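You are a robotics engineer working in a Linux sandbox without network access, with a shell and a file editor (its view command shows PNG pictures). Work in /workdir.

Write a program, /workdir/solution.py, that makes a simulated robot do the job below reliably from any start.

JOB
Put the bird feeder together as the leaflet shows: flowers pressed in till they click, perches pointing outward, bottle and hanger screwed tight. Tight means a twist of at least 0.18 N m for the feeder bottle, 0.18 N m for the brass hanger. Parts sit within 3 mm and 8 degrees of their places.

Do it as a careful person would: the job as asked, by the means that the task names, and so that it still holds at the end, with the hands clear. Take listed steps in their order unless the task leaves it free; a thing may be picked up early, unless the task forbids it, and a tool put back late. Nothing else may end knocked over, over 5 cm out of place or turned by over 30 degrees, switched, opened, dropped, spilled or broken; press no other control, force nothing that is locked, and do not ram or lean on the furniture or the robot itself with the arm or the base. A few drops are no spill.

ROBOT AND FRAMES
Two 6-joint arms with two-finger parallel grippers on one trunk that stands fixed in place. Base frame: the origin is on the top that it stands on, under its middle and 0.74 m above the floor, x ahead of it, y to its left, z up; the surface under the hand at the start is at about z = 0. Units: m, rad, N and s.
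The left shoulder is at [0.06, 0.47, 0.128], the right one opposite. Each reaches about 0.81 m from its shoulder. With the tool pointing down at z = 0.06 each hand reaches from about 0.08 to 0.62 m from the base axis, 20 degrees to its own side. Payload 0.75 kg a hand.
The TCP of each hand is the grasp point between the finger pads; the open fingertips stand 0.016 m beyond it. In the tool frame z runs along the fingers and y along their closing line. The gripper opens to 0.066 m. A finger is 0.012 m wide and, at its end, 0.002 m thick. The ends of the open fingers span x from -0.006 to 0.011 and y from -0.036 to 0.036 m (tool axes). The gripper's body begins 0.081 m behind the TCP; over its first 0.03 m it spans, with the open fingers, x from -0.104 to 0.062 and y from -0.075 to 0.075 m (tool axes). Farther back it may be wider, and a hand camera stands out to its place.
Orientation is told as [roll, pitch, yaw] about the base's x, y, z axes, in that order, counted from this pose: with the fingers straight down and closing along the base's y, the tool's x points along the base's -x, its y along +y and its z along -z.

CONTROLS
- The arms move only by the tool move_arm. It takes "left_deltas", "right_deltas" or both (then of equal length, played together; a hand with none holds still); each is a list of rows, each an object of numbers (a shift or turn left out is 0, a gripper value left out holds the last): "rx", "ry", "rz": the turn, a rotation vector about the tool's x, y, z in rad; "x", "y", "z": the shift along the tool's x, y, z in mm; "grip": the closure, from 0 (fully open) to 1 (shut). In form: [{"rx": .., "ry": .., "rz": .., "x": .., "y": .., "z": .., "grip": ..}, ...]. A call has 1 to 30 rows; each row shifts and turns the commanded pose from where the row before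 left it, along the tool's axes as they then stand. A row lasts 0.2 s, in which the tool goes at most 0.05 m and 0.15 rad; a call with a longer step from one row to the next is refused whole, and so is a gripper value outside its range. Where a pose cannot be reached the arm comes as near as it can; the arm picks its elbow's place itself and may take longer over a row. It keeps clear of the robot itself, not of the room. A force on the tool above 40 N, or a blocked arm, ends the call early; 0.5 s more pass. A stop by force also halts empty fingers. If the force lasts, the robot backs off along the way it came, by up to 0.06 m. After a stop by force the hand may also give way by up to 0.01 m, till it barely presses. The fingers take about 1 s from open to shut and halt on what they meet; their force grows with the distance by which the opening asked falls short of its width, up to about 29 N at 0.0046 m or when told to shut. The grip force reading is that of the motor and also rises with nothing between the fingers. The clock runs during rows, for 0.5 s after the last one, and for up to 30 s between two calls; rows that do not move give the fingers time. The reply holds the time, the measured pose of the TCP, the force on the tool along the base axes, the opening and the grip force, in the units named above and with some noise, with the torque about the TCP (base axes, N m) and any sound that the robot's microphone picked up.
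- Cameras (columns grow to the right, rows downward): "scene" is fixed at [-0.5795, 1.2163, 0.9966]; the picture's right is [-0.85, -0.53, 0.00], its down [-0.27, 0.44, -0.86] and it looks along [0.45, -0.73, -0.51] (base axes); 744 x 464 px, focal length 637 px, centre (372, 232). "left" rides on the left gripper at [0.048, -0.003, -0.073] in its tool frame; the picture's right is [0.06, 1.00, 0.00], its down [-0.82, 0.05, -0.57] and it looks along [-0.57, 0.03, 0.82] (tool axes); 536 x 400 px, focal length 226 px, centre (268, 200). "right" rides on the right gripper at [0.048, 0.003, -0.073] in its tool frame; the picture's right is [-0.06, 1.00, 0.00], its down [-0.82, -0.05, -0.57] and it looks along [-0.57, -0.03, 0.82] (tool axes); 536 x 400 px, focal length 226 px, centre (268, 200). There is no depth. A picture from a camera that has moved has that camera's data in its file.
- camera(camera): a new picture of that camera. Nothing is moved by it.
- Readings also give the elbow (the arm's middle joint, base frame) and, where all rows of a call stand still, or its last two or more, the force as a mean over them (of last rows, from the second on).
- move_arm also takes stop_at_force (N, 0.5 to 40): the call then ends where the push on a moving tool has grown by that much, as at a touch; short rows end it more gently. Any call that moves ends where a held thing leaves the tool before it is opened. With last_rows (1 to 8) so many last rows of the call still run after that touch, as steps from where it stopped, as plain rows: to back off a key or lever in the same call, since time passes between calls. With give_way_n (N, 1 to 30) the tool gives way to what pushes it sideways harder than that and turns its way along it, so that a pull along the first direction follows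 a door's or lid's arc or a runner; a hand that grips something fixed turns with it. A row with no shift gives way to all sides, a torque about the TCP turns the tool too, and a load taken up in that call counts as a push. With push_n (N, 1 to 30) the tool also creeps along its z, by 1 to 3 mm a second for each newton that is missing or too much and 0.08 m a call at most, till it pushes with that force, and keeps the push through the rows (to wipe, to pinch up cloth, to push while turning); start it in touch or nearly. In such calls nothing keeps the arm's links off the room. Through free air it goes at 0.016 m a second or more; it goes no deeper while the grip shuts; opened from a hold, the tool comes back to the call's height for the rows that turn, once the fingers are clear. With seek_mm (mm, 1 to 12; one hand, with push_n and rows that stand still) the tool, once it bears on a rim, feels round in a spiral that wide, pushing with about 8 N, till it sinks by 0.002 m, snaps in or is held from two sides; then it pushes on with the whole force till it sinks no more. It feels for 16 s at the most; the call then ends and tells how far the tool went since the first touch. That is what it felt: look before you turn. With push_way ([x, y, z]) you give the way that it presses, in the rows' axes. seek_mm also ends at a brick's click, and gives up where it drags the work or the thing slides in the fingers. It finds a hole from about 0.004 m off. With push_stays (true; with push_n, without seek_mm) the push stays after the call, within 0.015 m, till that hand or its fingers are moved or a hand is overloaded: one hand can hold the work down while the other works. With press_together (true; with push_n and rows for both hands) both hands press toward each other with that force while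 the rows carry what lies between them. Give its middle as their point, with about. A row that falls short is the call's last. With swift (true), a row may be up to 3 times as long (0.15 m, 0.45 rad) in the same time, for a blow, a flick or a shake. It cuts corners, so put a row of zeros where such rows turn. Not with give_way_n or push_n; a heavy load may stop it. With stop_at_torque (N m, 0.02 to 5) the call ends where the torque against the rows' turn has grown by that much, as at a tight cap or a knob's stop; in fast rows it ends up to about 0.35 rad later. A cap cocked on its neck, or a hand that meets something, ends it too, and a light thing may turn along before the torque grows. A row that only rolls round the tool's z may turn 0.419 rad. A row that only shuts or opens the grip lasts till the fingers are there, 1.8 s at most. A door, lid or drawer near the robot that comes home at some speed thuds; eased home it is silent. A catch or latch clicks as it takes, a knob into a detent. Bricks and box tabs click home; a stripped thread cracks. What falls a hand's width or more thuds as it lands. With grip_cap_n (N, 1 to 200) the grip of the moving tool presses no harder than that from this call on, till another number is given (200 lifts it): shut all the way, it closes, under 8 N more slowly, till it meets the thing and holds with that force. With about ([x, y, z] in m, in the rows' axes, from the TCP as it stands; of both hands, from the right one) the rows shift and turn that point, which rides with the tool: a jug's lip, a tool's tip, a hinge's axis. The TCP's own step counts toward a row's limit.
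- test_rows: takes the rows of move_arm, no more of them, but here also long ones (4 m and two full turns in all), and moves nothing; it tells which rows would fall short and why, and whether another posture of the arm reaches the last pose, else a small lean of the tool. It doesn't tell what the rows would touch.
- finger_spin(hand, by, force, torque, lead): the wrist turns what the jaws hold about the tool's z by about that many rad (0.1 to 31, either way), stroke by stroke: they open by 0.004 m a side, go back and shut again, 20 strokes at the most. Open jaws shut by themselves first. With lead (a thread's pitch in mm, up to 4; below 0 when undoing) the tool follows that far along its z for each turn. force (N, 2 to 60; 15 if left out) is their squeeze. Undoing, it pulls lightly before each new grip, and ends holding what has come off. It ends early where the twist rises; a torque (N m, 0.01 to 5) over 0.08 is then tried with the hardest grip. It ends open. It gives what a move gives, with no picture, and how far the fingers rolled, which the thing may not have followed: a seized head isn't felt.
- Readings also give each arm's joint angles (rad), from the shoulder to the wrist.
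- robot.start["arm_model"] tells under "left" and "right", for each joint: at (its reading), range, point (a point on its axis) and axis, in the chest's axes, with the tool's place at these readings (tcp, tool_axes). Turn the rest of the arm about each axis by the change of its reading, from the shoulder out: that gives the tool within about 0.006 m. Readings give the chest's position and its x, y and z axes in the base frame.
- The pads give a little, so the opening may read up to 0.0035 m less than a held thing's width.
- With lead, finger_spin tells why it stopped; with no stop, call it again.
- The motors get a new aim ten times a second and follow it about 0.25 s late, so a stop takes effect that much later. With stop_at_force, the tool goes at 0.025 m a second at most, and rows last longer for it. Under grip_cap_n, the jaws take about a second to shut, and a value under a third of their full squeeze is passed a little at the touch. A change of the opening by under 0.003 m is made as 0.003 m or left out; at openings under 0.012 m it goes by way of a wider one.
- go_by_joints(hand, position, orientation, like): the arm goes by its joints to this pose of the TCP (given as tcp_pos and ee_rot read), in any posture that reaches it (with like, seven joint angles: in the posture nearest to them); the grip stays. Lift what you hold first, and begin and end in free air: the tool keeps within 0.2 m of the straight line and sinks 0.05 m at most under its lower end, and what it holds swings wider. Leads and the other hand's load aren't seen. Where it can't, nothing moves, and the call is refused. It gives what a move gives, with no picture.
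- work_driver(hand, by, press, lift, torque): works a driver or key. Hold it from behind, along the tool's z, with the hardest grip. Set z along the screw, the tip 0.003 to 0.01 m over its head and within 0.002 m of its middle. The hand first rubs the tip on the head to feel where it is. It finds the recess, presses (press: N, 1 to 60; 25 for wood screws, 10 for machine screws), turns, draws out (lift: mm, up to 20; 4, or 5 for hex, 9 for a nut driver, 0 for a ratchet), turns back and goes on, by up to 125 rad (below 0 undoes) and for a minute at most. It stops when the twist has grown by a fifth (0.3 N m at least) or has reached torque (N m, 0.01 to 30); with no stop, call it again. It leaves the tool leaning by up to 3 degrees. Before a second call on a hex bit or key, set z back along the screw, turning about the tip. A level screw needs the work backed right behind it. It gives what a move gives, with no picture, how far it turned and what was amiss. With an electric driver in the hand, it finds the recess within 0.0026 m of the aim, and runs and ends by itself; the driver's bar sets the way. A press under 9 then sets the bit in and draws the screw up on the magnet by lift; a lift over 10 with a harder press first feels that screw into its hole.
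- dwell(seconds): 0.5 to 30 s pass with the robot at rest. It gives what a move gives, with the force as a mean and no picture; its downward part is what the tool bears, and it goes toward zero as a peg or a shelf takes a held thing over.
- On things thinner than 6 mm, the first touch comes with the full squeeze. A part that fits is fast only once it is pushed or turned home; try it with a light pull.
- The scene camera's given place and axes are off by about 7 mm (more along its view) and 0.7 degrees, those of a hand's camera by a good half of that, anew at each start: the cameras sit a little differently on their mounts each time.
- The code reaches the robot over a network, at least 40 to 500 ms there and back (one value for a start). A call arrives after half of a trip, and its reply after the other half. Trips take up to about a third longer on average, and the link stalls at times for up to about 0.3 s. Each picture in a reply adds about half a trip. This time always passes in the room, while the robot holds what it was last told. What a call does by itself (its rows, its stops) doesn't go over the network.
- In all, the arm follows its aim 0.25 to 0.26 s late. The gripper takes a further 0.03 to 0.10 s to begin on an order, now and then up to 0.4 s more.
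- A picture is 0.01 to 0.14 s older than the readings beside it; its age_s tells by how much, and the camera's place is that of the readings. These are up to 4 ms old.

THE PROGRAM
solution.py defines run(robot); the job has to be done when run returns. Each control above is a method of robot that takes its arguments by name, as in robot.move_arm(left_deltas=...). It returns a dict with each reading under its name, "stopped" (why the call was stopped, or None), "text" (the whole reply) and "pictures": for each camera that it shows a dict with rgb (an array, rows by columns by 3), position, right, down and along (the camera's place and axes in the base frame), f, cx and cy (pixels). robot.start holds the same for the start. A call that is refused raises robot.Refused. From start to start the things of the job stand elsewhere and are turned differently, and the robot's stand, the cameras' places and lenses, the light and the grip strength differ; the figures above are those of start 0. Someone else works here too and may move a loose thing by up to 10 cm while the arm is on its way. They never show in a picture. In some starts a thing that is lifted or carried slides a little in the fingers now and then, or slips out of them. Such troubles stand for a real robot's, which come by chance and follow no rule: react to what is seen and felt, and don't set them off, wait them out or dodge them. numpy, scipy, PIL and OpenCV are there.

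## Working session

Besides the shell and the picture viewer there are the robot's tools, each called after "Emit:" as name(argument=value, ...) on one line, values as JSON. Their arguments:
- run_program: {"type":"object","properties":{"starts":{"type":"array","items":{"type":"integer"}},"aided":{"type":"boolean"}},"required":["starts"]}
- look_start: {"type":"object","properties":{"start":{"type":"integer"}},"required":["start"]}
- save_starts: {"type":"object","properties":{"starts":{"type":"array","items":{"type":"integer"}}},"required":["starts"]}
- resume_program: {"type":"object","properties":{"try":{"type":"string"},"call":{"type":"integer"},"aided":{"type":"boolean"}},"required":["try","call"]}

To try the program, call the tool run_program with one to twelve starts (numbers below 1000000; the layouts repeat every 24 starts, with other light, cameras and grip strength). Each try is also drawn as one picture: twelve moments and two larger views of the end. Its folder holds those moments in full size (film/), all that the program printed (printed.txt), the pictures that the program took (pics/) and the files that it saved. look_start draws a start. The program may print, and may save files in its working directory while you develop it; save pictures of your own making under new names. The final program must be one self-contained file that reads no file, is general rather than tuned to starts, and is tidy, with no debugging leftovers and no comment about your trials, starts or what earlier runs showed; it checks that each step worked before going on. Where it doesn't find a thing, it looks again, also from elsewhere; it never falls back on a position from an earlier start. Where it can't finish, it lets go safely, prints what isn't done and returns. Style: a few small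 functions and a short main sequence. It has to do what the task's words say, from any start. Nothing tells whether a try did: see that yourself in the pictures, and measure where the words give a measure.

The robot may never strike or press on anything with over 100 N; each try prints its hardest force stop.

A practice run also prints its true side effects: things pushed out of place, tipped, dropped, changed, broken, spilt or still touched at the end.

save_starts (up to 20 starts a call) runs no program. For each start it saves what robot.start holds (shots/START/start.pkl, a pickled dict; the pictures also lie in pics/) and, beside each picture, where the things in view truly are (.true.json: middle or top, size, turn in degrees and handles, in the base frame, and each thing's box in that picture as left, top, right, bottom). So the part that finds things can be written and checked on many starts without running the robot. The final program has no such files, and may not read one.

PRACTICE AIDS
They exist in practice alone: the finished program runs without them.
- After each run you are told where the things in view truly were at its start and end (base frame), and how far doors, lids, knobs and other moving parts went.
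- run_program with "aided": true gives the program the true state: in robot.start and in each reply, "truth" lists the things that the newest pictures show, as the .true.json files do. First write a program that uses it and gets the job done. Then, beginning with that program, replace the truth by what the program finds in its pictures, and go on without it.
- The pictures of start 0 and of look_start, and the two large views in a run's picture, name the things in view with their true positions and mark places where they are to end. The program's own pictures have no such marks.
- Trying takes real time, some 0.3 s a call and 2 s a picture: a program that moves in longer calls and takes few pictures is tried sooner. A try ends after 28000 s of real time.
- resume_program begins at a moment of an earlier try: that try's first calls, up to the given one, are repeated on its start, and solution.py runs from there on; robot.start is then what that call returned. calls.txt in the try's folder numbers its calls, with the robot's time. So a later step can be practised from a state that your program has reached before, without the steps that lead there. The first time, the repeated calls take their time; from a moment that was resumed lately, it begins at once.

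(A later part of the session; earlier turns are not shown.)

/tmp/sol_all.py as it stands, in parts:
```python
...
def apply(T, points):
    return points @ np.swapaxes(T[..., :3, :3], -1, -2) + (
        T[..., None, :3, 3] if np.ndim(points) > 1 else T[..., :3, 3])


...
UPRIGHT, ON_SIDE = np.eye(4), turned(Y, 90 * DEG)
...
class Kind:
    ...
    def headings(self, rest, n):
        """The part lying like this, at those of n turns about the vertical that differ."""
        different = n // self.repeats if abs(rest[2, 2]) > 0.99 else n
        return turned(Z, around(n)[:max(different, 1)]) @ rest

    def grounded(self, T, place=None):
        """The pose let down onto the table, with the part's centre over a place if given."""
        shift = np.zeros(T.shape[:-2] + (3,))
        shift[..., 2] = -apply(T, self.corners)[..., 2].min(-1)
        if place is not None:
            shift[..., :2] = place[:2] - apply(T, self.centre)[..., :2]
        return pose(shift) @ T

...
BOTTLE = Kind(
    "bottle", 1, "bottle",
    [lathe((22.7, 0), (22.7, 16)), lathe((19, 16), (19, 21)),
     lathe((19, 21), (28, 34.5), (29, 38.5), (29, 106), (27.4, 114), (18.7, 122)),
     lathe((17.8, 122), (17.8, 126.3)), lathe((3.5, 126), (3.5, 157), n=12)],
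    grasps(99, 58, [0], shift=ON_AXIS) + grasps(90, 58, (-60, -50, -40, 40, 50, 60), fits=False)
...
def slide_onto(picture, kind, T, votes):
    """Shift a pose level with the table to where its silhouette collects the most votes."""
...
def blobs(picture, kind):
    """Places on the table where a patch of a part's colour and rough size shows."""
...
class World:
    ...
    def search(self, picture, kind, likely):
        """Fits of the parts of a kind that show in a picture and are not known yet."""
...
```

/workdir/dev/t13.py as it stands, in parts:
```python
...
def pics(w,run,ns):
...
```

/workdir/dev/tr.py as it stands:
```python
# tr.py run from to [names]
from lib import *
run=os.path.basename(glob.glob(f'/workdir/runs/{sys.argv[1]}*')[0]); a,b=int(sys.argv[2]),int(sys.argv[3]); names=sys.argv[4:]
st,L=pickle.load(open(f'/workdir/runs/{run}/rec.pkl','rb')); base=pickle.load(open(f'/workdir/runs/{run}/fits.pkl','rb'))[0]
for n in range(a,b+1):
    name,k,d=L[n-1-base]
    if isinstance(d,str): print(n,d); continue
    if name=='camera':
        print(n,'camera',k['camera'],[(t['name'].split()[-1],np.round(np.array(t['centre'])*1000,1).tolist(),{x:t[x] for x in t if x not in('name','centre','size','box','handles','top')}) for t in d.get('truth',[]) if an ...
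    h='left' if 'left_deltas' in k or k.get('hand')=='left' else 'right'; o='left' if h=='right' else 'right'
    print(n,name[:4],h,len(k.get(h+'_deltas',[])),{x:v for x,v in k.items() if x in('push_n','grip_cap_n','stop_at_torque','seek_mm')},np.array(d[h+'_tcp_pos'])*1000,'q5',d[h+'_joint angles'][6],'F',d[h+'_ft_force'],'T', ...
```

View /workdir/v.png

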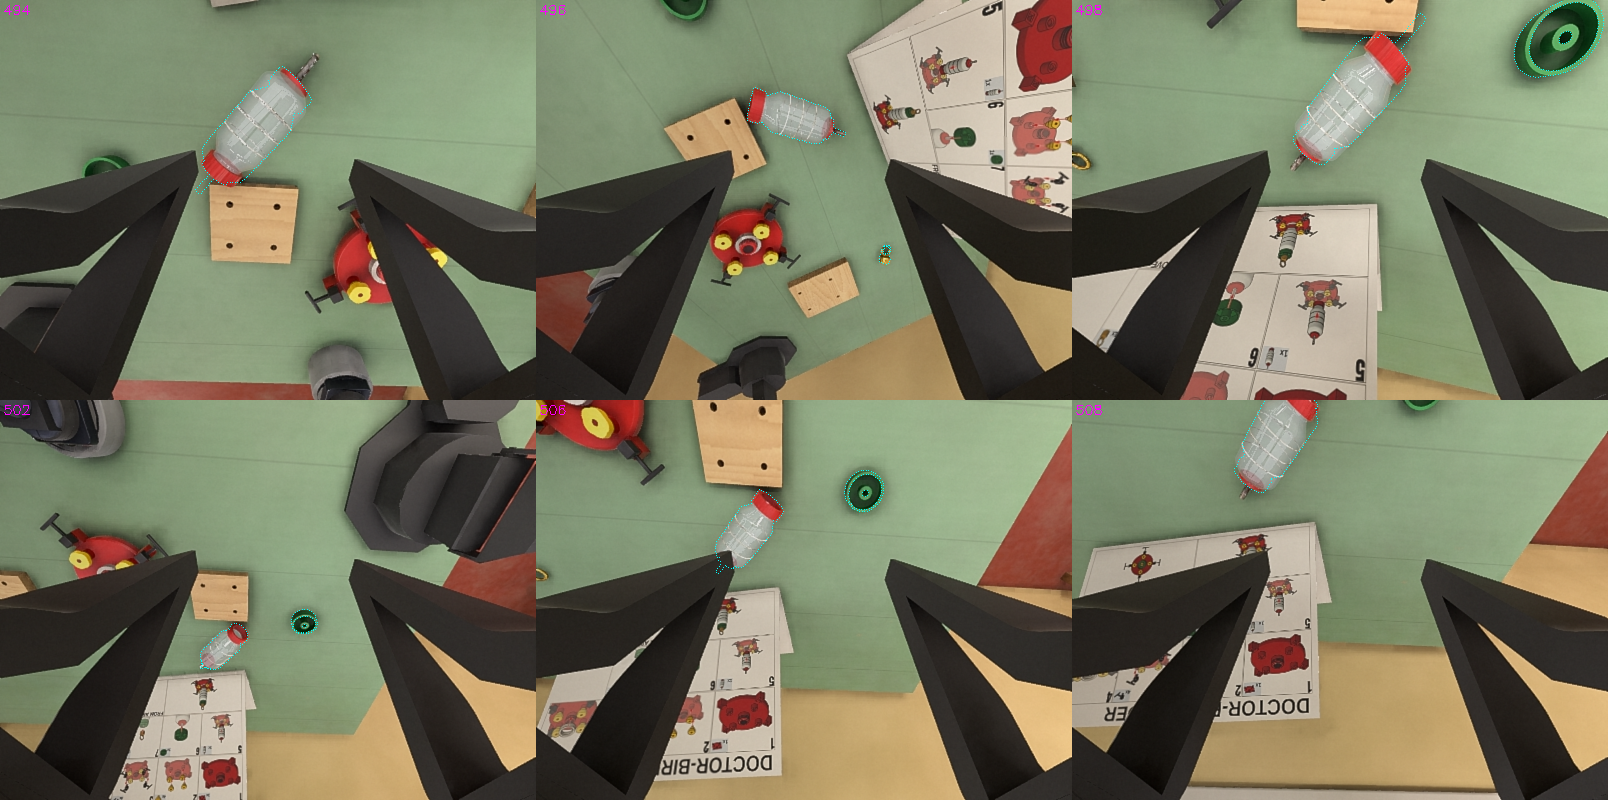

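View /workdir/v2.png

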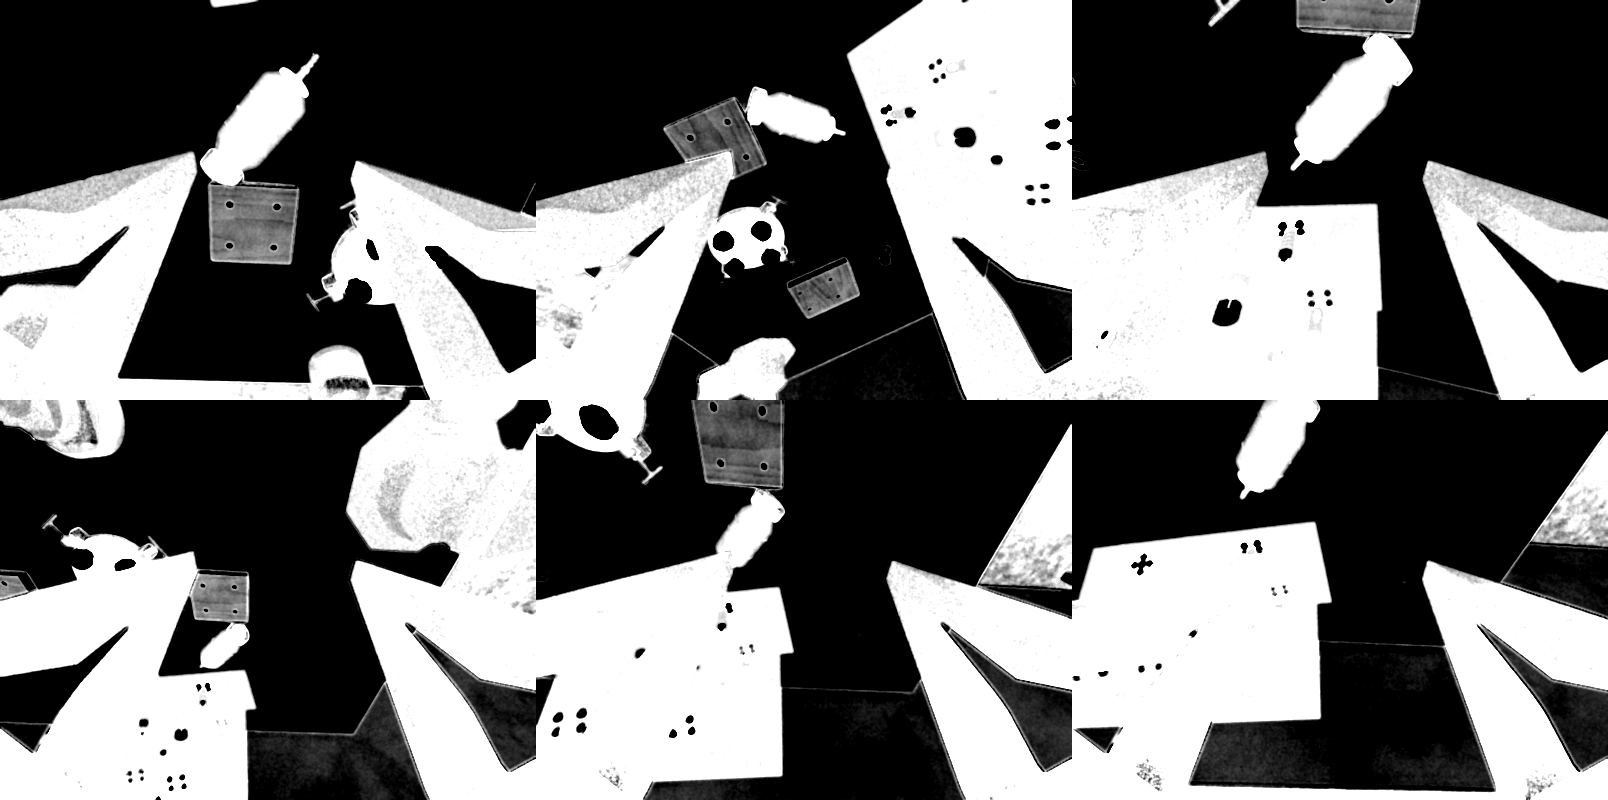

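```bash
cd /workdir/dev && cat > t20.py <<'E'
from t13 import *
_,(w,)=ck('026_start55/ck_bottle0.pkl')
b=w.loose[0]; w.loose=w.loose[1:]
ns=(494,496,498,502,506,508)
for n,p in zip(ns,pics(w,'026_start55',ns)):
    print(n)
    for place in blobs(p,BOTTLE):
        votes = (2 * p.colour('bottle') - 1) * (p.hidden == 0)
        poses = BOTTLE.grounded(BOTTLE.headings(ON_SIDE, 24), place)
        sl=[slide_onto(p,BOTTLE,T,votes) for T in poses]
        print('  ',(place*1000).round(),[int(s) for s,_ in sl])
    for f in w.search(p,BOTTLE,None): print('   found',apply(f.T,BOTTLE.centre)*1000,f.quality,f.merit)
E
python t20.py
```

```text
494
   [372. 159.  15.] [2249, 1504, 1035, 653, 138, 108, 671, 2020, 3587, 5049, 5167, 3742, 2415, 1584, 937, 383, -150, -78, 597, 1825, 3376, 4968, 5022, 3497]
   [222.  14.  15.] [1279, 1176, 1321, 1447, 1466, 1404, 1371, 1329, 1346, 1514, 1603, 1666, 1348, 1153, 1215, 1504, 1485, 1429, 1421, 1433, 1450, 1502, 1652, 1616]
496
   [396. 160.  15.] [961, 557, 339, 170, -2, -83, 220, 828, 1638, 2395, 2403, 1661, 987, 549, 253, -26, -287, -299, 32, 768, 1635, 2485, 2418, 1611]
   [238. -21.  15.] [775, 782, 853, 911, 1043, 1224, 1169, 925, 1016, 934, 790, 824, 721, 725, 796, 920, 1036, 1123, 1104, 921, 1022, 979, 831, 749]
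   [ 341. -332.   15.] [-171, -167, -169, -169, -135, -133, -119, -138, -165, -215, -205, -168, -151, -165, -169, -173, -168, -154, -147, -154, -181, -225, -227, -203]
   found [410.553 150.913  28.917] 0.6194654986850054 1079.0115022783339
498
   [381. 163.  15.] [2853, 2060, 1655, 1262, 195, -359, 276, 2074, 4141, 5891, 5871, 4261, 2920, 2145, 1533, 1255, 363, -580, 132, 1722, 3799, 5501, 5435, 4067]
502
   [ 13. -16.  15.] [1906, 1912, 1989, 2155, 2458, 2871, 2753, 2407, 2293, 2314, 2159, 1940, 1836, 1815, 1848, 2040, 2462, 2881, 2878, 2362, 2543, 2461, 2223, 2029]
   [182. -26.  15.] [1024, 1035, 1024, 1071, 1182, 1187, 947, 679, 812, 869, 938, 935, 919, 912, 955, 1108, 1231, 1288, 959, 738, 697, 891, 972, 1008]
   [333. 162.  15.] [546, 392, 308, 172, 35, 26, 25, 258, 613, 925, 993, 922, 882, 787, 481, 341, 225, 50, 84, 283, 601, 891, 988, 761]
   found [414.664 151.819  28.459] 0.5914708636211178 387.4953638444652
506
   [277. -19.  15.] [793, 718, 857, 971, 1126, 1561, 1561, 1296, 1157, 963, 884, 1016, 951, 812, 795, 850, 1063, 1544, 1462, 1226, 1425, 1078, 793, 840]
   [380. 168.  15.] [829, 548, 126, -33, -343, -443, -57, 535, 1238, 1865, 1853, 1335, 901, 879, 585, -48, -173, -244, 89, 514, 1257, 1912, 1805, 1229]
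   [371. 633.  15.] [3343, 3602, 3625, 3228, 2651, 2265, 2053, 2038, 2181, 2491, 2836, 3183, 3436, 3566, 3418, 3117, 2597, 2228, 2060, 2052, 2195, 2474, 2691, 2966]
   found [410.225 151.082  28.701] 0.5975015317753797 804.1143814014425
508
   [403. 156.  15.] [2245, 1877, 1625, 1387, 1149, 826, 539, 1380, 2661, 3863, 3838, 2972, 2264, 1819, 1558, 1340, 1160, 808, 508, 1483, 2690, 3714, 3693, 2905]
   [456. 623.  15.] [2395, 2569, 2404, 2185, 1891, 1631, 1430, 1394, 1456, 1632, 1890, 2217, 2452, 2445, 2484, 2110, 1838, 1607, 1453, 1444, 1544, 1685, 1926, 2160]
```

```bash
cd /workdir && for r in 026_start47 026_start42 026_start43 026_start45 025_start68; do echo == $r; grep "CHECKPOINT \(bottle\|hanger\|moat\)\|regripped\|tighten\|stroke\|borne\|first\| dish \[\|SETB\|STOP" runs/$r/out.txt | awk '/CHECKPOINT bottle/{f=1} f' | sed 's/brace.*//' | grep -B2 -A1 "tighten" | cut -c1-140 | head -60; done
```

```text
== 026_start47
#718 stroke [292.28  62.45 194.74] q5 0.367 F [2.7, -4.3, 16.2] twist 0.048 open 0.0233 25.0 
#719 stroke [294.05  63.56 193.19] q5 1.412 F [2.4, -4.9, 13.8] twist 0.294 open 0.0247 25.5 
#720 tighten [294.25  63.56 193.09] q5 1.428 F [-3.2, 7.5, 7.4] twist 0.263 open 0.0245 24.8 
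#721 tighten [294.25  63.66 193.  ] q5 1.443 F [-6.0, 12.6, 2.9] twist 0.273 open 0.0245 24.7 
#723 tighten [296.42  64.88 187.78] q5 1.501 F [2.0, 0.7, 15.2] twist 0.048 open 0.0235 24.8 
#724 tighten [297.69  66.19 184.72] q5 1.542 F [1.5, 0.2, 11.9] twist 0.192 open 0.0216 25.1 
#725 tighten [295.8   64.98 184.57] q5 1.591 F [-2.6, 7.6, 6.8] twist 0.187 open 0.0216 24.6 
#726 tighten [296.3   64.48 184.37] q5 1.633 F [4.6, -5.7, 16.2] twist 0.294 open 0.0214 24.9 
#729 dish [-2.52  0.82  0.48] [ 0.11  0.26 -4.87] 0.5 223
#738 regripped [287.43  59.23 193.08] q5 -2.8 F [-1.9, -0.7, 0.4] twist -0.048 open 0.0233 25.3 
#740 stroke [281.31  57.01 188.03] q5 -1.763 F [-4.9, 3.2, 8.8] twist 0.183 open 0.0228 25.0 
#741 tighten [281.11  57.01 187.93] q5 -1.743 F [-5.0, 1.9, 11.5] twist 0.232 open 0.0226 25.6 
#742 tighten [281.01  57.01 187.83] q5 -1.724 F [-5.1, 1.7, 10.7] twist 0.253 open 0.0226 24.7 
#744 tighten [280.22  57.01 183.11] q5 -1.673 F [-1.7, 4.2, 14.6] twist 0.147 open 0.0209 25.0 
#745 tighten [280.32  57.11 182.61] q5 -1.637 F [3.2, -5.3, 23.0] twist 0.217 open 0.0209 25.3 
#746 tighten [280.42  57.42 182.11] q5 -1.608 F [3.0, -6.1, 19.1] twist 0.248 open 0.0206 25.2 
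#747 tighten [280.61  57.62 182.02] q5 -1.579 F [1.4, -2.7, 18.1] twist 0.401 open 0.0206 25.2 
#754 STOP move_arm stopped in row 18 (right hand): the force on the tool passed its limit at 40 N (the readings are from after the stop); th
== 026_start42
== 026_start43
== 026_start45
== 025_start68
```

```bash
cd /workdir && for r in 026_start47 026_start42 026_start43 026_start45 025_start68 025_start46; do echo == $r; grep "CHECKPOINT \(bottle\|hanger\|moat\)\|regripped\|tighten\|stroke" runs/$r/out.txt | sed 's/brace.*//' | grep -B2 "tighten" | cut -c1-140 | head -24; done; grep -A40 "CHECKPOINT hanger" runs/026_start47/out.txt | tail -5; sed -n '/CHECKPOINT hanger/,$p' runs/026_start47/out.txt | grep "regrip\|stroke\|borne\|first\|over" | sed 's/brace.*//' | head -50
```

```text
== 026_start47
#718 stroke [292.28  62.45 194.74] q5 0.367 F [2.7, -4.3, 16.2] twist 0.048 open 0.0233 25.0 
#719 stroke [294.05  63.56 193.19] q5 1.412 F [2.4, -4.9, 13.8] twist 0.294 open 0.0247 25.5 
#720 tighten [294.25  63.56 193.09] q5 1.428 F [-3.2, 7.5, 7.4] twist 0.263 open 0.0245 24.8 
#721 tighten [294.25  63.66 193.  ] q5 1.443 F [-6.0, 12.6, 2.9] twist 0.273 open 0.0245 24.7 
#723 tighten [296.42  64.88 187.78] q5 1.501 F [2.0, 0.7, 15.2] twist 0.048 open 0.0235 24.8 
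#724 tighten [297.69  66.19 184.72] q5 1.542 F [1.5, 0.2, 11.9] twist 0.192 open 0.0216 25.1 
#725 tighten [295.8   64.98 184.57] q5 1.591 F [-2.6, 7.6, 6.8] twist 0.187 open 0.0216 24.6 
#726 tighten [296.3   64.48 184.37] q5 1.633 F [4.6, -5.7, 16.2] twist 0.294 open 0.0214 24.9 
#738 regripped [287.43  59.23 193.08] q5 -2.8 F [-1.9, -0.7, 0.4] twist -0.048 open 0.0233 25.3 
#740 stroke [281.31  57.01 188.03] q5 -1.763 F [-4.9, 3.2, 8.8] twist 0.183 open 0.0228 25.0 
#741 tighten [281.11  57.01 187.93] q5 -1.743 F [-5.0, 1.9, 11.5] twist 0.232 open 0.0226 25.6 
#742 tighten [281.01  57.01 187.83] q5 -1.724 F [-5.1, 1.7, 10.7] twist 0.253 open 0.0226 24.7 
#744 tighten [280.22  57.01 183.11] q5 -1.673 F [-1.7, 4.2, 14.6] twist 0.147 open 0.0209 25.0 
#745 tighten [280.32  57.11 182.61] q5 -1.637 F [3.2, -5.3, 23.0] twist 0.217 open 0.0209 25.3 
#746 tighten [280.42  57.42 182.11] q5 -1.608 F [3.0, -6.1, 19.1] twist 0.248 open 0.0206 25.2 
#747 tighten [280.61  57.62 182.02] q5 -1.579 F [1.4, -2.7, 18.1] twist 0.401 open 0.0206 25.2 
== 026_start42
== 026_start43
== 026_start45
== 025_start68
== 025_start46
#688 stroke [292.79  62.44 197.36] q5 0.364 F [3.1, -6.0, 20.4] twist 0.004 open 0.0233 24.4 brace [1.0, 0.2, 0.3]
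#689 stroke [293.78  61.94 197.04] q5 1.426 F [7.3, -10.1, 22.3] twist 0.062 open 0.0233 25.0 brace [0.2, 0.7, -0.1]
#690 stroke [293.88  61.05 196.81] q5 2.482 F [1.8, -3.5, 13.5] twist 0.093 open 0.0233 25.2 brace [0.0, 0.1, 0.4]
#693 dish [ 0.31 -0.09 -0.07] [0.01 0.02 0.19] 0.54 245
#697 regrip miss [ 0.22 -0.93  1.24]
#657 borne [293.    61.43 203.39] q5 -2.744 F [4.4, -10.1, 17.9] twist 0.002 open 0.025 24.8 
#659 first turn [292.6   61.43 201.73] q5 2.793 F [-7.6, 13.4, 0.2] twist 0.057 open 0.025 25.0 
#660 over [0.07 0.27 3.73] [ 0.16  0.67 43.92]
#669 regrip miss [0.54 0.89 1.19]
#671 regripped [292.7   60.73 202.49] q5 -2.8 F [-0.7, 1.9, -0.1] twist 0.009 open 0.025 24.6 
#673 stroke [292.    60.93 201.2 ] q5 -1.754 F [0.6, -4.4, 18.5] twist 0.066 open 0.025 24.6 
#674 stroke [292.09  61.53 200.91] q5 -0.697 F [-4.3, 6.9, 10.3] twist 0.054 open 0.025 25.4 
#675 stroke [292.59  62.03 200.44] q5 0.365 F [4.6, -7.4, 21.3] twist 0.05 open 0.025 25.3 
#676 stroke [293.48  61.93 200.15] q5 1.432 F [1.9, -2.8, 16.5] twist 0.082 open 0.025 24.9 
#677 stroke [293.39  61.14 199.72] q5 2.492 F [4.9, -7.8, 17.8] twist 0.032 open 0.025 24.7 
#682 regrip miss [ 1.06  0.41 -0.51]
#684 regripped [292.8   60.63 200.67] q5 -2.805 F [-3.8, 6.7, -1.2] twist 0.006 open 0.024 24.9 
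#686 stroke [291.8   60.53 198.2 ] q5 -1.755 F [-1.4, 1.8, 14.6] twist 0.039 open 0.0233 24.8 
#687 stroke [291.69  61.83 197.74] q5 -0.7 F [0.4, -1.3, 16.2] twist 0.019 open 0.0233 25.2 
#688 stroke [292.79  62.44 197.36] q5 0.364 F [3.1, -6.0, 20.4] twist 0.004 open 0.0233 24.4 
#689 stroke [293.78  61.94 197.04] q5 1.426 F [7.3, -10.1, 22.3] twist 0.062 open 0.0233 25.0 
#690 stroke [293.88  61.05 196.81] q5 2.482 F [1.8, -3.5, 13.5] twist 0.093 open 0.0233 25.2 
#697 regrip miss [ 0.22 -0.93  1.24]
#699 regripped [293.09  60.94 199.25] q5 -2.797 F [0.0, -0.9, -0.3] twist 0.031 open 0.024 24.6 
#701 stroke [292.19  61.14 197.57] q5 -1.75 F [-0.5, -1.4, 15.1] twist 0.057 open 0.0233 24.6 
#702 stroke [291.88  61.74 197.3 ] q5 -0.696 F [-4.0, 6.2, 10.3] twist 0.053 open 0.0233 25.4 
#703 stroke [292.28  62.24 196.62] q5 0.369 F [-4.1, 8.4, 8.4] twist 0.051 open 0.0233 25.1 
#704 stroke [293.17  62.25 196.52] q5 1.429 F [-4.6, 7.9, 8.3] twist 0.076 open 0.0233 25.0 
#705 stroke [293.18  61.55 196.3 ] q5 2.488 F [-1.4, 0.3, 11.3] twist 0.069 open 0.0233 25.2 
#712 regrip miss [ 0.5  -0.06  1.19]
#714 regripped [292.48  61.64 198.57] q5 -2.796 F [0.1, 0.6, -0.4] twist -0.0 open 0.0247 24.7 
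#716 stroke [292.18  61.34 195.39] q5 -1.748 F [-0.1, -1.5, 12.3] twist 0.02 open 0.0233 25.0 
#717 stroke [291.97  61.84 195.11] q5 -0.686 F [1.7, -2.7, 13.7] twist 0.068 open 0.0233 25.5 
#718 stroke [292.28  62.45 194.74] q5 0.367 F [2.7, -4.3, 16.2] twist 0.048 open 0.0233 25.0 
#719 stroke [294.05  63.56 193.19] q5 1.412 F [2.4, -4.9, 13.8] twist 0.294 open 0.0247 25.5 
#736 regrip miss [-1.31  1.05  6.44]
#738 regripped [287.43  59.23 193.08] q5 -2.8 F [-1.9, -0.7, 0.4] twist -0.048 open 0.0233 25.3 
#740 stroke [281.31  57.01 188.03] q5 -1.763 F [-4.9, 3.2, 8.8] twist 0.183 open 0.0228 25.0 
```

```bash
cd /workdir && cat dev/sc2.py; sed -n '/CHECKPOINT perch0/,$p' runs/026_start76/out.txt | grep -v "held\| dish \[" | cut -c1-260 | head -40; grep -h "robot's body\|meet the" runs/0*/out.txt | cut -c1-20 | wc -l; grep -l "robot's body\|meet the" runs/0*/out.txt
```

```text
from lagchk import *
import re
def gaps(a,q,op):
    e,w,t=(a.base@T for T in chain(q)); out=[]
    parts={'fing':skin(finger(1,op)+finger(-1,op),.006),'rail':skin(WRIST[:1],.01),'link':skin(WRIST[1:2],.01),'cam':skin(WRIST[2:3],.01),'wrist':skin(WRIST[3:],.02)}
    for n,p in parts.items():
        P=apply(t,p)-a.base[:3,3]*(1,1,0); r=norm(P[:,:2],axis=1); i=(r+10*np.maximum(P[:,2]-.17,0)).argmin()
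        u=e[:3,3]-a.base[:3,3]; Q=apply(t,p)-a.base[:3,3]; s=np.clip(Q@u/(u@u),0,1); d=norm(Q-s[:,None]*u,axis=1)
        out.append('%s r%3.0f z%3.0f u%3.0f'%(n,r[i]*1000,P[i,2]*1000,d.min()*1000))
    return ' | '.join(out)
if __name__=='__main__':
  for run in sorted(glob.glob('/workdir/runs/0*')):
    if not os.path.exists(run+'/out.txt') or "robot's body" not in open(run+'/out.txt').read(): continue
    st,L=pickle.load(open(run+'/rec.pkl','rb')); unpack(st)
    for i,(n,k,d) in enumerate(L):
        if not isinstance(d,str) and "robot's body" in d.get('text',''):
            h=re.search(r'(left|right) hand out',d['text']).group(1)
            try: a=Arm(types.SimpleNamespace(start=st),h)
            except KeyError: continue
            a.read(d)
            print(run[-11:],i+1,h,a.reading.round(2),(a.tool[:3,3]*1000).round(),'\n      ',gaps(a,a.reading,a.opening))
#249 CHECKPOINT perch0 249
#256 plan perch [ 142.03 -278.54   22.28] 90 right tilts 20 20 None [ 129.6 -290.     7.7]
#263 pick perch right miss [-1.56 -0.93 -1.4 ] q 0.69 open 0.0046 26.8
#263 close 6 0
#268 put [ 0.06  1.11 -0.29] [2.5, -0.5, 2.4]
#276 plan perch [ 113.99 -289.82   22.35] 91 right tilts 46 45 1 [271.97 -80.23  10.9 ]
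#280    TEXT move_arm right hand out of reach, approached as far as the arm can: row 1 (row 1: the arm would meet the robot's body; short by 0.003 m and 0.0 rad)
#280 pick perch right miss [  0.93   1.97 -39.55] q 0.87 open 0.0281 0.2
#281 SETBACK the perch was not gripped as meant
#294 plan perch [ 114.06 -289.73   23.17] 91 right tilts 46 45 1 [271.97 -80.39  11.05]
#298    TEXT move_arm right hand out of reach, approached as far as the arm can: row 1 (row 1: the arm would meet the robot's body; short by 0.004 m and 0.0 rad)
#298 pick perch right miss [  1.99   1.16 -40.86] q 0.86 open 0.0281 0.0
#299 SETBACK the perch was not gripped as meant
#310 plan perch [ 114.13 -289.99   22.86] 90 right tilts 45 45 1 [271.66 -80.19  10.97]
#314    TEXT move_arm right hand out of reach, approached as far as the arm can: row 1 (row 1: the arm would meet the robot's body; short by 0.003 m and 0.0 rad)
#314 pick perch right miss [  1.93   2.51 -39.43] q 0.85 open 0.0281 0.0
#315 SETBACK the perch was not gripped as meant
#323 plan perch [ 113.59 -289.9    23.02] 90 right tilts 45 45 1 [271.29 -80.02  10.98]
#327    TEXT move_arm right hand out of reach, approached as far as the arm can: row 1 (row 1: the arm would meet the robot's body; short by 0.004 m and 0.0 rad)
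#327 pick perch right miss [  1.93  -0.08 -40.76] q 0.82 open 0.0281 0.0
#328 SETBACK the perch was not gripped as meant
#336 plan perch [ 113.67 -289.67   23.06] 90 right tilts 45 45 1 [271.38 -80.08  11.15]
#340    TEXT move_arm right hand out of reach, approached as far as the arm can: row 1 (row 1: the arm would meet the robot's body; short by 0.003 m and 0.0 rad)
#340 pick perch right miss [  2.56   2.39 -40.96] q 0.85 open 0.0281 0.0
#341 SETBACK the perch was not gripped as meant
#351 plan perch [ 113.93 -289.6    23.19] 90 right tilts 45 45 1 [271.26 -79.88  11.88]
#355    TEXT move_arm right hand out of reach, approached as far as the arm can: row 1 (row 1: the arm would meet the robot's body; short by 0.004 m and 0.0 rad)
#355 pick perch right miss [  0.42   1.02 -40.29] q 0.8 open 0.0281 0.0
#356 SETBACK the perch was not gripped as meant
#367 plan perch [ 113.8  -290.01   22.69] 90 right tilts 45 45 1 [271.81 -80.58  10.56]
#371    TEXT move_arm right hand out of reach, approached as far as the arm can: row 1 (row 1: the arm would meet the robot's body; short by 0.003 m and 0.0 rad)
#371 pick perch right miss [  1.56   1.83 -39.75] q 0.85 open 0.0281 0.1
#372 SETBACK the perch was not gripped as meant
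#381 plan perch [ 113.15 -289.65   22.78] 89 right tilts 44 45 1 [271.33 -80.04  11.48]
#385    TEXT move_arm right hand out of reach, approached as far as the arm can: row 1 (row 1: the arm would meet the robot's body; short by 0.003 m and 0.0 rad)
#385 pick perch right miss [  3.54   1.89 -39.49] q 0.83 open 0.0281 0.1
#386 SETBACK the perch was not gripped as meant
#400 plan perch [ 113.49 -290.29   23.18] 89 right tilts 44 45 1 [271.84 -80.28  11.24]
#405    TEXT move_arm right hand out of reach, approached as far as the arm can: row 1 (row 1: the arm would meet the robot's body; short by 0.003 m and 0.0 rad)
#405 pick perch right miss [  3.61   3.02 -38.8 ] q 0.86 open 0.0281 0.1
26
runs/024_start52/out.txt
runs/026_start76/out.txt
```

```bash
cd /workdir && sed -n '/CHECKPOINT perch0/,/CHECKPOINT seal/p' runs/026_start45/out.txt | cut -c1-200 | head -120
```

```text
#272 CHECKPOINT perch0 272
#277 plan perch [ 474.97 -342.77    6.56] 26 right tilts 26 0 2 [308.53 -64.75  11.2 ]
#286 pick perch right miss [-1.5  -0.11  0.28] q 0.76 open 0.0148 33.1
#286 close 0 0
#289 held perch [-0.13 -0.01 -0.55] [ 0.02 -0.11 -0.01] q 0.71 59 66 open 0.0148
#289 dish [0.23 0.61 0.54] [0.11 0.58 1.66] 0.59 144
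#290 lined [0.06 0.44 0.05]
#296 lower [-0.66  2.13 11.36] [1.5, 1.6, 11.0] 0
#299 lower [1.75 3.64 9.93] [2.9, 5.1, 12.9] 0.004
#301 lower [2.02 3.96 0.85] [-5.9, -10.5, 1.5] 0.006
#303 held perch [ 0.07  0.   -0.03] [ 0.01 -0.07 -0.06] q 0.66 55 56 open 0.0148
#303 over [-0.33  2.42  1.31] [ 0.4  -0.83  1.26]
#306 in place perch [-0.   -0.34 -0.24] [ 0.3   0.   -0.04] 0.02 2 colour 0.01 dish 0.55
#310 in place perch [-1.18 -0.08 -0.9 ] [-0.03 -0.54  2.48] 0.05 5 colour 0.05 dish 0.72
#312 in place perch [0.17 0.2  0.14] [-0.18  0.17  0.16] 0.02 2 colour 0.02 dish 0.59
#314 in place perch [ 0.61 -0.5   1.27] [0.49 0.43 0.07] 0.03 3 colour 0.02 dish 0.74
#314 SETBACK a perch did not stay in its place
#316 site [200.  10.   0.] []
#318 plan dish [255.87  -7.79  22.61] 0 left tilts 15 15 0 [200.  10.   0.]
#326 pick dish left miss [ 0.87  0.27 -0.46] q 0.64 open 0.0312 32.9
#326 close 4 0
#329 held dish [-0.24 -0.47  0.22] [-0.08 -0.33 -0.09] q 0.45 208 207 open 0.0312
#331 put [-0.1   0.38 -0.21] [0.9, -2.8, 3.2]
#333 site [200.  10.   0.] []
#342 plan perch [ 457.21 -212.1     6.47] 25 right tilts 25 0 0 [281.49  10.12  10.2 ]
#348 pick perch right miss [ 0.27 -0.41 -0.2 ] q 0.75 open 0.0148 32.8
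#348 close 0 0
#352 held perch [-1.33 -0.23  1.65] [ 0.17 -2.02 -0.18] q 0.84 57 70 open 0.0148
#352 dish [-0.13 -0.28  1.59] [-0.53 -0.25  0.01] 0.72 170
#356 lined [0.02 0.16 0.22]
#365 lower [1.16 0.03 0.74] [3.5, 4.6, 6.7] 0
#367 held perch [0.03 0.03 0.01] [-0.01 -0.01  0.1 ] q 0.71 59 60 open 0.0148
#367 over [ 1.03 -0.44  0.58] [ 0.15 -0.64 -0.7 ]
#370 in place perch [-0.2   0.3  -0.73] [-0.09  1.78  0.32] 0.73 84 colour 0.72 dish 0.71
#370 CHECKPOINT perch1 370
#376 plan perch [330.24 -65.73   7.34] 26 right tilts 41 15 2 [202.02 -71.27  11.77]
#384 pick perch right miss [-0.47  0.57 -0.31] q 0.79 open 0.0148 32.5
#384 close 0 0
#387 held perch [-3.84 -0.33  4.76] [-0.46 -3.96 -0.34] q 0.84 69 79 open 0.0148
#387 dish [-0.11  0.24  0.06] [0.3  0.31 0.01] 0.7 238
#389 lined [-0.01 -0.08 -1.5 ]
#396 lower [-2.22  0.78  8.26] [4.0, 4.1, 17.6] 0
#399 lower [-2.93  0.95  8.39] [-0.5, -1.7, 13.6] 0.004
#402 lower [-5.36  0.93  8.62] [-1.6, -1.8, 11.4] 0.006
#404 held perch [-0.47 -0.05  2.01] [-0.02  0.25 -0.47] q 0.71 64 69 open 0.0148
#404 over [-4.92  1.72  6.45] [1.13 1.57 0.87]
#407 in place perch [1.4  0.78 0.46] [-0.67  0.57 -0.71] 0.11 13 colour 0.36 dish 0.74
#410 in place perch [ 0.03  1.15 -0.19] [-1.08  0.03 -1.4 ] 0.06 6 colour 0.37 dish 0.8
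#412 in place perch [-2.11  1.07 -0.06] [-0.94 -1.3  -1.28] 0.1 11 colour 0.41 dish 0.69
#414 in place perch [1.35 0.49 0.9 ] [-0.12  0.58  0.19] 0.11 11 colour 0.35 dish 0.71
#414 CHECKPOINT perch2 414
#418 plan perch [ 310.22 -454.83    6.5 ] 26 right tilts 11 15 1 [120.52   9.7   11.45]
#426 pick perch right miss [-0.49  1.66 -0.8 ] q 0.8 open 0.0148 32.2
#426 close 0 0
#430 held perch [-0.61 -0.3   0.65] [-0.   -0.99  0.46] q 0.18 11 14 open 0.0148
#430 dish [ 0.13 -2.74  0.66] [ 0.1  -0.07 -2.32] 0.56 84
#430 SETBACK the perch could not be lined up
#433 held perch [-0.38 -0.11  0.04] [ 0.02 -0.18  0.29] q 0.8 60 66 open 0.0148
#435 put [0.37 0.67 0.28] [1.9, -0.7, 1.8]
#447 plan perch [ 311.28 -454.21    6.44] 26 right tilts 11 15 0 [199.66  91.28  10.43]
#454 pick perch right miss [ 0.24  1.   -0.93] q 0.8 open 0.0148 32.9
#454 close 0 0
#458 held perch [ 0.07 -0.13  1.41] [0.1  1.73 0.35] q 0.58 39 44 open 0.0148
#458 dish [0.59 0.02 1.51] [-0.15 -0.05  0.07] 0.55 83
#465 lined [ 0.34 -0.74 -1.45]
#474 lower [ 0.39 -0.1   0.18] [0.7, 4.0, 8.2] 0
#476 held perch [-0.02 -0.08  0.08] [-0.   -0.01 -0.2 ] q 0.54 42 42 open 0.0148
#476 over [ 0.62 -0.42 -0.14] [-0.48 -0.17  0.48]
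#479 in place perch [-0.18  0.23 -0.13] [-0.16  1.48  0.58] 0.64 71 colour 0.54 dish 0.62
#479 CHECKPOINT perch3 479
#484 plan perch [ 83.19 -80.26   7.25] 26 right tilts 19 19 None [ 109.8  -138.03    1.49]
#491 pick perch right miss [ 1.11  0.4  -0.75] q 0.71 open 0.0148 33.2
#491 close 0 0
#494 held perch [-0.49  0.01 -0.63] [-0.03 -0.12  0.07] q 0.89 131 131 open 0.0148
#496 put [-1.7  -0.93  0.29] [1.7, 3.6, 4.1]
#504 plan perch [ 100.05 -153.89    8.49] 26 right tilts 11 15 0 [120.3   10.28  11.59]
#512 pick perch right miss [ 0.91 -0.06 -0.68] q 0.79 open 0.0148 33.2
#512 close 0 0
#515 held perch [-0.06 -0.36 -0.05] [-0.   -0.04  0.66] q 0.13 10 9 open 0.0148
#515 dish [ 0.12 -2.1   0.23] [ 0.09  0.25 -1.59] 0.55 88
#515 SETBACK the perch could not be lined up
#517 held perch [-0.15 -0.25  0.25] [ 0.07 -0.17  0.4 ] q 0.84 64 65 open 0.0148
#519 put [-1.67 -0.56 -0.78] [1.3, 0.0, -0.8]
#531 plan perch [ 100.6  -150.49    8.17] 25 right tilts 25 0 0 [120.43   9.65  10.08]
#538 pick perch right miss [-1.04 -0.17 -0.37] q 0.74 open 0.0148 33.1
#538 close 0 0
#541 held perch [-0.02 -0.07 -0.58] [-0.05  0.03  0.14] q 0.83 162 163 open 0.0148
#541 dish [-0.18  0.22  1.8 ] [-0.2   0.46 -0.06] 0.62 121
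#542 lined [ 0.16  0.37 -0.49]
#551 lower [-0.77 -0.31 -0.36] [1.7, 5.4, 6.9] 0
#553 held perch [ 0.06  0.04 -0.48] [-0.11 -0.11  0.02] q 0.86 167 170 open 0.0148
#553 over [-0.68 -0.42  0.01] [ 0.31  0.32 -0.21]
#556 in place perch [-0.71 -1.21 -0.41] [ 0.23  1.22 -0.93] 0.82 143 colour 0.82 dish 0.58
#560 in place perch [ 0.04  0.04 -0.37] [0.13 0.44 0.34] 0.5 24 colour 0.55 dish 0.71
#560 in place perch [0.53 0.51 1.69] [-0.38  0.09 -1.46] 0.11 8 colour 0.36 dish 0.71
#562 in place perch [ 0.    1.03 -0.16] [-0.91  0.   -0.23] 0.05 5 colour 0.36 dish 0.74
#564 in place perch [-0.34 -1.25  0.08] [ 0.94 -0.22 -2.07] 0.05 5 colour 0.36 dish 0.77
#566 in place perch [-1.91 -1.37  0.84] [ 1.01 -1.31  5.6 ] 0.34 37 colour 0.5 dish 0.72
#566 in place perch [-0.03 -0.12 -0.43] [ 0.36  1.34 -0.1 ] 0.65 57 colour 0.71 dish 0.71
#566 in place perch [-0.2  -0.62  0.35] [ 0.13  1.08 -0.59] 0.68 70 colour 0.63 dish 0.73
#566 CHECKPOINT seal0 566
```

```bash
cd /workdir/dev && python show.py 026_start45 289 303 306 387 404 407 430 458 515 r=110 c=268,170 s=2.2 && python tr.py 026_start45 289 310 perch dish | cut -c1-420; python sc2.py 2>&1 | tail -30
```

```text
289 camera right [('dish', [241.0, -20.0, 22.0], {'yaw': -33.0, 'tilt': 0, 'foot_top_z': [0.0, 0.044]}), ('perch', [323.0, -70.0, 53.0], {'yaw': -33.0, 'tilt': 0, 'foot_top_z': [0.038, 0.067]}), ('perch', [84.0, -81.0, 8.0], {'yaw': 132.0, 'tilt': 26, 'foot_top_z': [-0.015, 0.031]}), ('perch', [313.0, -452.0, 8.0], {'yaw': -88.0, 'tilt': 26, 'foot_top_z': [-0.015, 0.031]}), ('perch', [458.0, -210.0, 8.0], {'yaw': 151
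290 move right 5 {} [311.6 -60.5  65.6] q5 1.651 F [-0.1, -1.7, -0.8] T [0.12, 0.05, 0.01] op 0.0148 | [300.6 474.3 298.4] [1.0, 0.1, 0.4] 0.0
291 move right 2 {} [311.3 -59.9  62.4] q5 1.651 F [-2.8, -4.9, 2.7] T [0.23, -0.13, 0.04] op 0.0148 | [300.6 474.3 298.4] [-0.7, -0.4, 0.4] -0.04
292 move right 2 {} [311.3 -59.9  61. ] q5 1.651 F [-2.0, -2.2, 4.7] T [-0.06, 0.02, 0.0] op 0.0148 | [300.6 474.3 298.4] [0.5, 0.7, 0.3] 0.02
293 move right 2 {} [311.2 -60.   59.9] q5 1.651 F [0.4, -1.8, 6.4] T [-0.35, 0.21, 0.01] op 0.0148 | [300.6 474.3 298.4] [1.7, 0.8, 0.6] -0.03
294 move right 2 {} [311.6 -59.4  58.3] q5 1.651 F [1.1, 1.3, 8.0] T [-0.4, 0.23, 0.01] op 0.0148 | [300.6 474.3 298.4] [-0.1, -0.6, 0.7] 0.0
295 move right 2 {} [311.7 -59.3  58.2] q5 1.651 F [1.6, 3.2, 11.3] T [-0.37, 0.3, 0.01] op 0.0148 | [300.6 474.3 298.4] [-0.3, -1.1, -0.1] -0.01
296 move right 2 {} [311.9 -58.9  57.9] q5 1.651 F [1.5, 1.6, 11.0] T [-0.35, 0.32, 0.01] op 0.0148 | [300.5 474.3 298.4] [-0.4, 0.0, 0.2] -0.02
297 move right 11 {} [314.4 -60.1  56.5] q5 1.651 F [-1.5, -5.2, 7.4] T [0.27, -0.27, 0.06] op 0.0148 | [300.5 474.3 298.4] [0.3, 0.1, 0.1] 0.02
298 move right 2 {} [314.4 -59.9  56.6] q5 1.651 F [-0.9, -1.6, 9.4] T [-0.35, 0.42, -0.02] op 0.0148 | [300.5 474.3 298.4] [0.0, -0.2, 0.0] 0.04
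299 move right 2 {} [314.5 -59.   56.5] q5 1.651 F [2.9, 5.1, 12.9] T [-0.43, 0.38, 0.01] op 0.0148 | [300.5 474.3 298.4] [0.3, 0.4, 0.9] 0.01
300 move right 11 {} [315.2 -58.2  51.1] q5 1.651 F [-1.4, -0.8, 2.8] T [0.27, -0.25, 0.06] op 0.0148 | [300.5 474.3 298.4] [0.6, -0.3, -0.5] -0.02
301 move right 2 {} [315.1 -58.7  47.4] q5 1.651 F [-5.9, -10.5, 1.5] T [-0.03, 0.01, 0.03] op 0.0148 | [300.5 474.3 298.4] [0.2, -0.4, -0.6] 0.0
302 move right 2 {} [315.4 -59.   47.3] q5 1.651 F [-2.5, -6.4, -4.5] T [0.16, -0.2, 0.02] op 0.0148 | [300.5 474.3 298.5] [0.1, -0.4, -1.2] -0.01
303 camera right [('dish', [256.0, -6.0, 22.0], {'yaw': -53.0, 'tilt': 0, 'foot_top_z': [0.0, 0.044]}), ('perch', [326.0, -66.0, 28.0], {'yaw': -31.0, 'tilt': 1, 'foot_top_z': [0.013, 0.043]}), ('perch', [84.0, -81.0, 8.0], {'yaw': 132.0, 'tilt': 26, 'foot_top_z': [-0.015, 0.031]}), ('perch', [313.0, -452.0, 8.0], {'yaw': -88.0, 'tilt': 26, 'foot_top_z': [-0.015, 0.031]}), ('perch', [458.0, -210.0, 8.0], {'yaw': 151.
304 move right 2 {'grip_cap_n': 200} [314.9 -58.7  47.7] q5 1.651 F [-2.2, -5.4, -2.3] T [0.05, -0.1, 0.03] op 0.0268 | [300.5 474.3 298.5] [0.0, 0.1, -0.3] 0.01
305 move right 7 {} [313.7 -58.   85. ] q5 1.651 F [5.9, 9.4, 0.8] T [-0.36, 0.22, 0.04] op 0.0268 | [300.5 474.3 298.5] [-0.2, -0.6, -0.3] -0.05
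306 camera right [('dish', [256.0, -6.0, 22.0], {'yaw': -53.0, 'tilt': 0, 'foot_top_z': [0.0, 0.044]}), ('perch', [331.0, -64.0, 8.0], {'yaw': -31.0, 'tilt': 26, 'foot_top_z': [-0.015, 0.031]}), ('perch', [84.0, -81.0, 8.0], {'yaw': 132.0, 'tilt': 26, 'foot_top_z': [-0.015, 0.031]}), ('perch', [313.0, -452.0, 8.0], {'yaw': -88.0, 'tilt': 26, 'foot_top_z': [-0.015, 0.031]}), ('perch', [458.0, -210.0, 8.0], {'yaw': 151
307 move right 2 {'grip_cap_n': 200} [313.8 -58.3  85.4] q5 1.651 F [-0.7, -1.3, -2.6] T [0.39, -0.15, 0.01] op 0.0658 | [300.5 474.3 298.5] [0.8, -0.3, -0.1] -0.04
308 go_b right 0 {} [313.2 -59.1  91.1] q5 1.651 F [-2.0, -1.5, -9.6] T [0.27, -0.32, 0.01] op 0.0658 | [300.5 474.3 298.5] [0.0, -0.5, 0.5] 0.02
309 move right 7 {} [329.9 -96.8 148.1] q5 1.646 F [3.9, 5.3, -1.4] T [0.17, -0.13, -0.04] op 0.0658 | [300.5 474.3 298.5] [0.4, -0.8, 0.2] -0.02
310 camera right [('dish', [256.0, -6.0, 22.0], {'yaw': -53.0, 'tilt': 0, 'foot_top_z': [0.0, 0.044]}), ('perch', [331.0, -64.0, 8.0], {'yaw': -31.0, 'tilt': 26, 'foot_top_z': [-0.015, 0.031]}), ('perch', [84.0, -81.0, 8.0], {'yaw': 132.0, 'tilt': 26, 'foot_top_z': [-0.015, 0.031]}), ('perch', [313.0, -452.0, 8.0], {'yaw': -88.0, 'tilt': 26, 'foot_top_z': [-0.015, 0.031]}), ('perch', [458.0, -210.0, 8.0], {'yaw': 151
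024_start52 675 right [-0.47 -0.33  2.61  0.47  1.28 -2.5 ] [ 205. -447.   68.] 
       fing r 94 z113 u 94 | rail r 73 z129 u 73 | link r125 z149 u126 | cam r123 z187 u123 | wrist r120 z166 u122
024_start52 687 right [-0.43 -0.27  2.63  0.49  1.2  -2.52] [ 208. -442.   52.] 
       fing r 97 z 97 u 99 | rail r 76 z113 u 77 | link r128 z133 u128 | cam r126 z171 u124 | wrist r122 z135 u122
024_start52 699 right [-0.47 -0.34  2.61  0.47  1.27 -2.49] [ 206. -447.   69.] 
       fing r 94 z114 u 94 | rail r 72 z130 u 73 | link r125 z150 u126 | cam r123 z188 u124 | wrist r119 z152 u121
024_start52 701 right [-0.46 -0.35  2.61  0.47  1.27 -2.48] [ 206. -446.   70.] 
       fing r 94 z115 u 94 | rail r 72 z131 u 72 | link r125 z151 u127 | cam r123 z189 u125 | wrist r119 z154 u121
024_start52 703 right [-0.46 -0.34  2.61  0.47  1.27 -2.48] [ 206. -446.   68.] 
       fing r 94 z113 u 95 | rail r 73 z129 u 73 | link r125 z149 u127 | cam r123 z187 u125 | wrist r119 z152 u121
026_start76 280 right [ 2.19 -0.06  2.57 -0.67  1.23  2.57] [  75. -289.   47.] 
       fing r133 z 78 u135 | rail r105 z107 u106 | link r160 z125 u159 | cam r156 z168 u147 | wrist r146 z119 u146
026_start76 298 right [ 2.2  -0.04  2.56 -0.66  1.24  2.58] [  73. -290.   47.] 
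       fing r133 z 78 u135 | rail r105 z107 u107 | link r160 z125 u158 | cam r156 z167 u146 | wrist r147 z118 u147
026_start76 314 right [ 2.18 -0.05  2.56 -0.66  1.23  2.58] [  74. -289.   47.] 
       fing r133 z 81 u135 | rail r105 z106 u107 | link r160 z125 u159 | cam r156 z167 u147 | wrist r147 z118 u147
026_start76 327 right [ 2.19 -0.07  2.57 -0.66  1.23  2.57] [  73. -291.   48.] 
       fing r131 z 79 u133 | rail r103 z107 u105 | link r158 z126 u157 | cam r154 z168 u146 | wrist r145 z120 u145
026_start76 340 right [ 2.2  -0.05  2.57 -0.66  1.23  2.58] [  72. -289.   47.] 
       fing r133 z 81 u135 | rail r105 z106 u107 | link r160 z125 u159 | cam r156 z167 u146 | wrist r147 z118 u147
026_start76 355 right [ 2.19 -0.07  2.58 -0.67  1.23  2.57] [  74. -290.   48.] 
       fing r131 z 79 u133 | rail r103 z107 u104 | link r158 z126 u157 | cam r154 z168 u145 | wrist r144 z120 u144
026_start76 371 right [ 2.19 -0.06  2.57 -0.67  1.22  2.56] [  74. -289.   47.] 
       fing r133 z 78 u135 | rail r105 z107 u107 | link r160 z125 u159 | cam r156 z167 u148 | wrist r146 z119 u146
026_start76 385 right [ 2.18 -0.07  2.57 -0.66  1.21  2.56] [  73. -289.   46.] 
       fing r133 z 77 u135 | rail r105 z105 u107 | link r160 z124 u159 | cam r156 z166 u147 | wrist r146 z119 u146
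026_start76 405 right [ 2.18 -0.06  2.57 -0.66  1.21  2.55] [  74. -288.   45.] 
       fing r133 z 73 u136 | rail r105 z106 u107 | link r161 z124 u160 | cam r157 z166 u149 | wrist r146 z119 u146
026_start76 422 right [ 2.19 -0.08  2.58 -0.66  1.22  2.57] [  74. -290.   47.] 
       fing r132 z 78 u133 | rail r103 z106 u105 | link r158 z125 u157 | cam r154 z168 u145 | wrist r144 z119 u144
```

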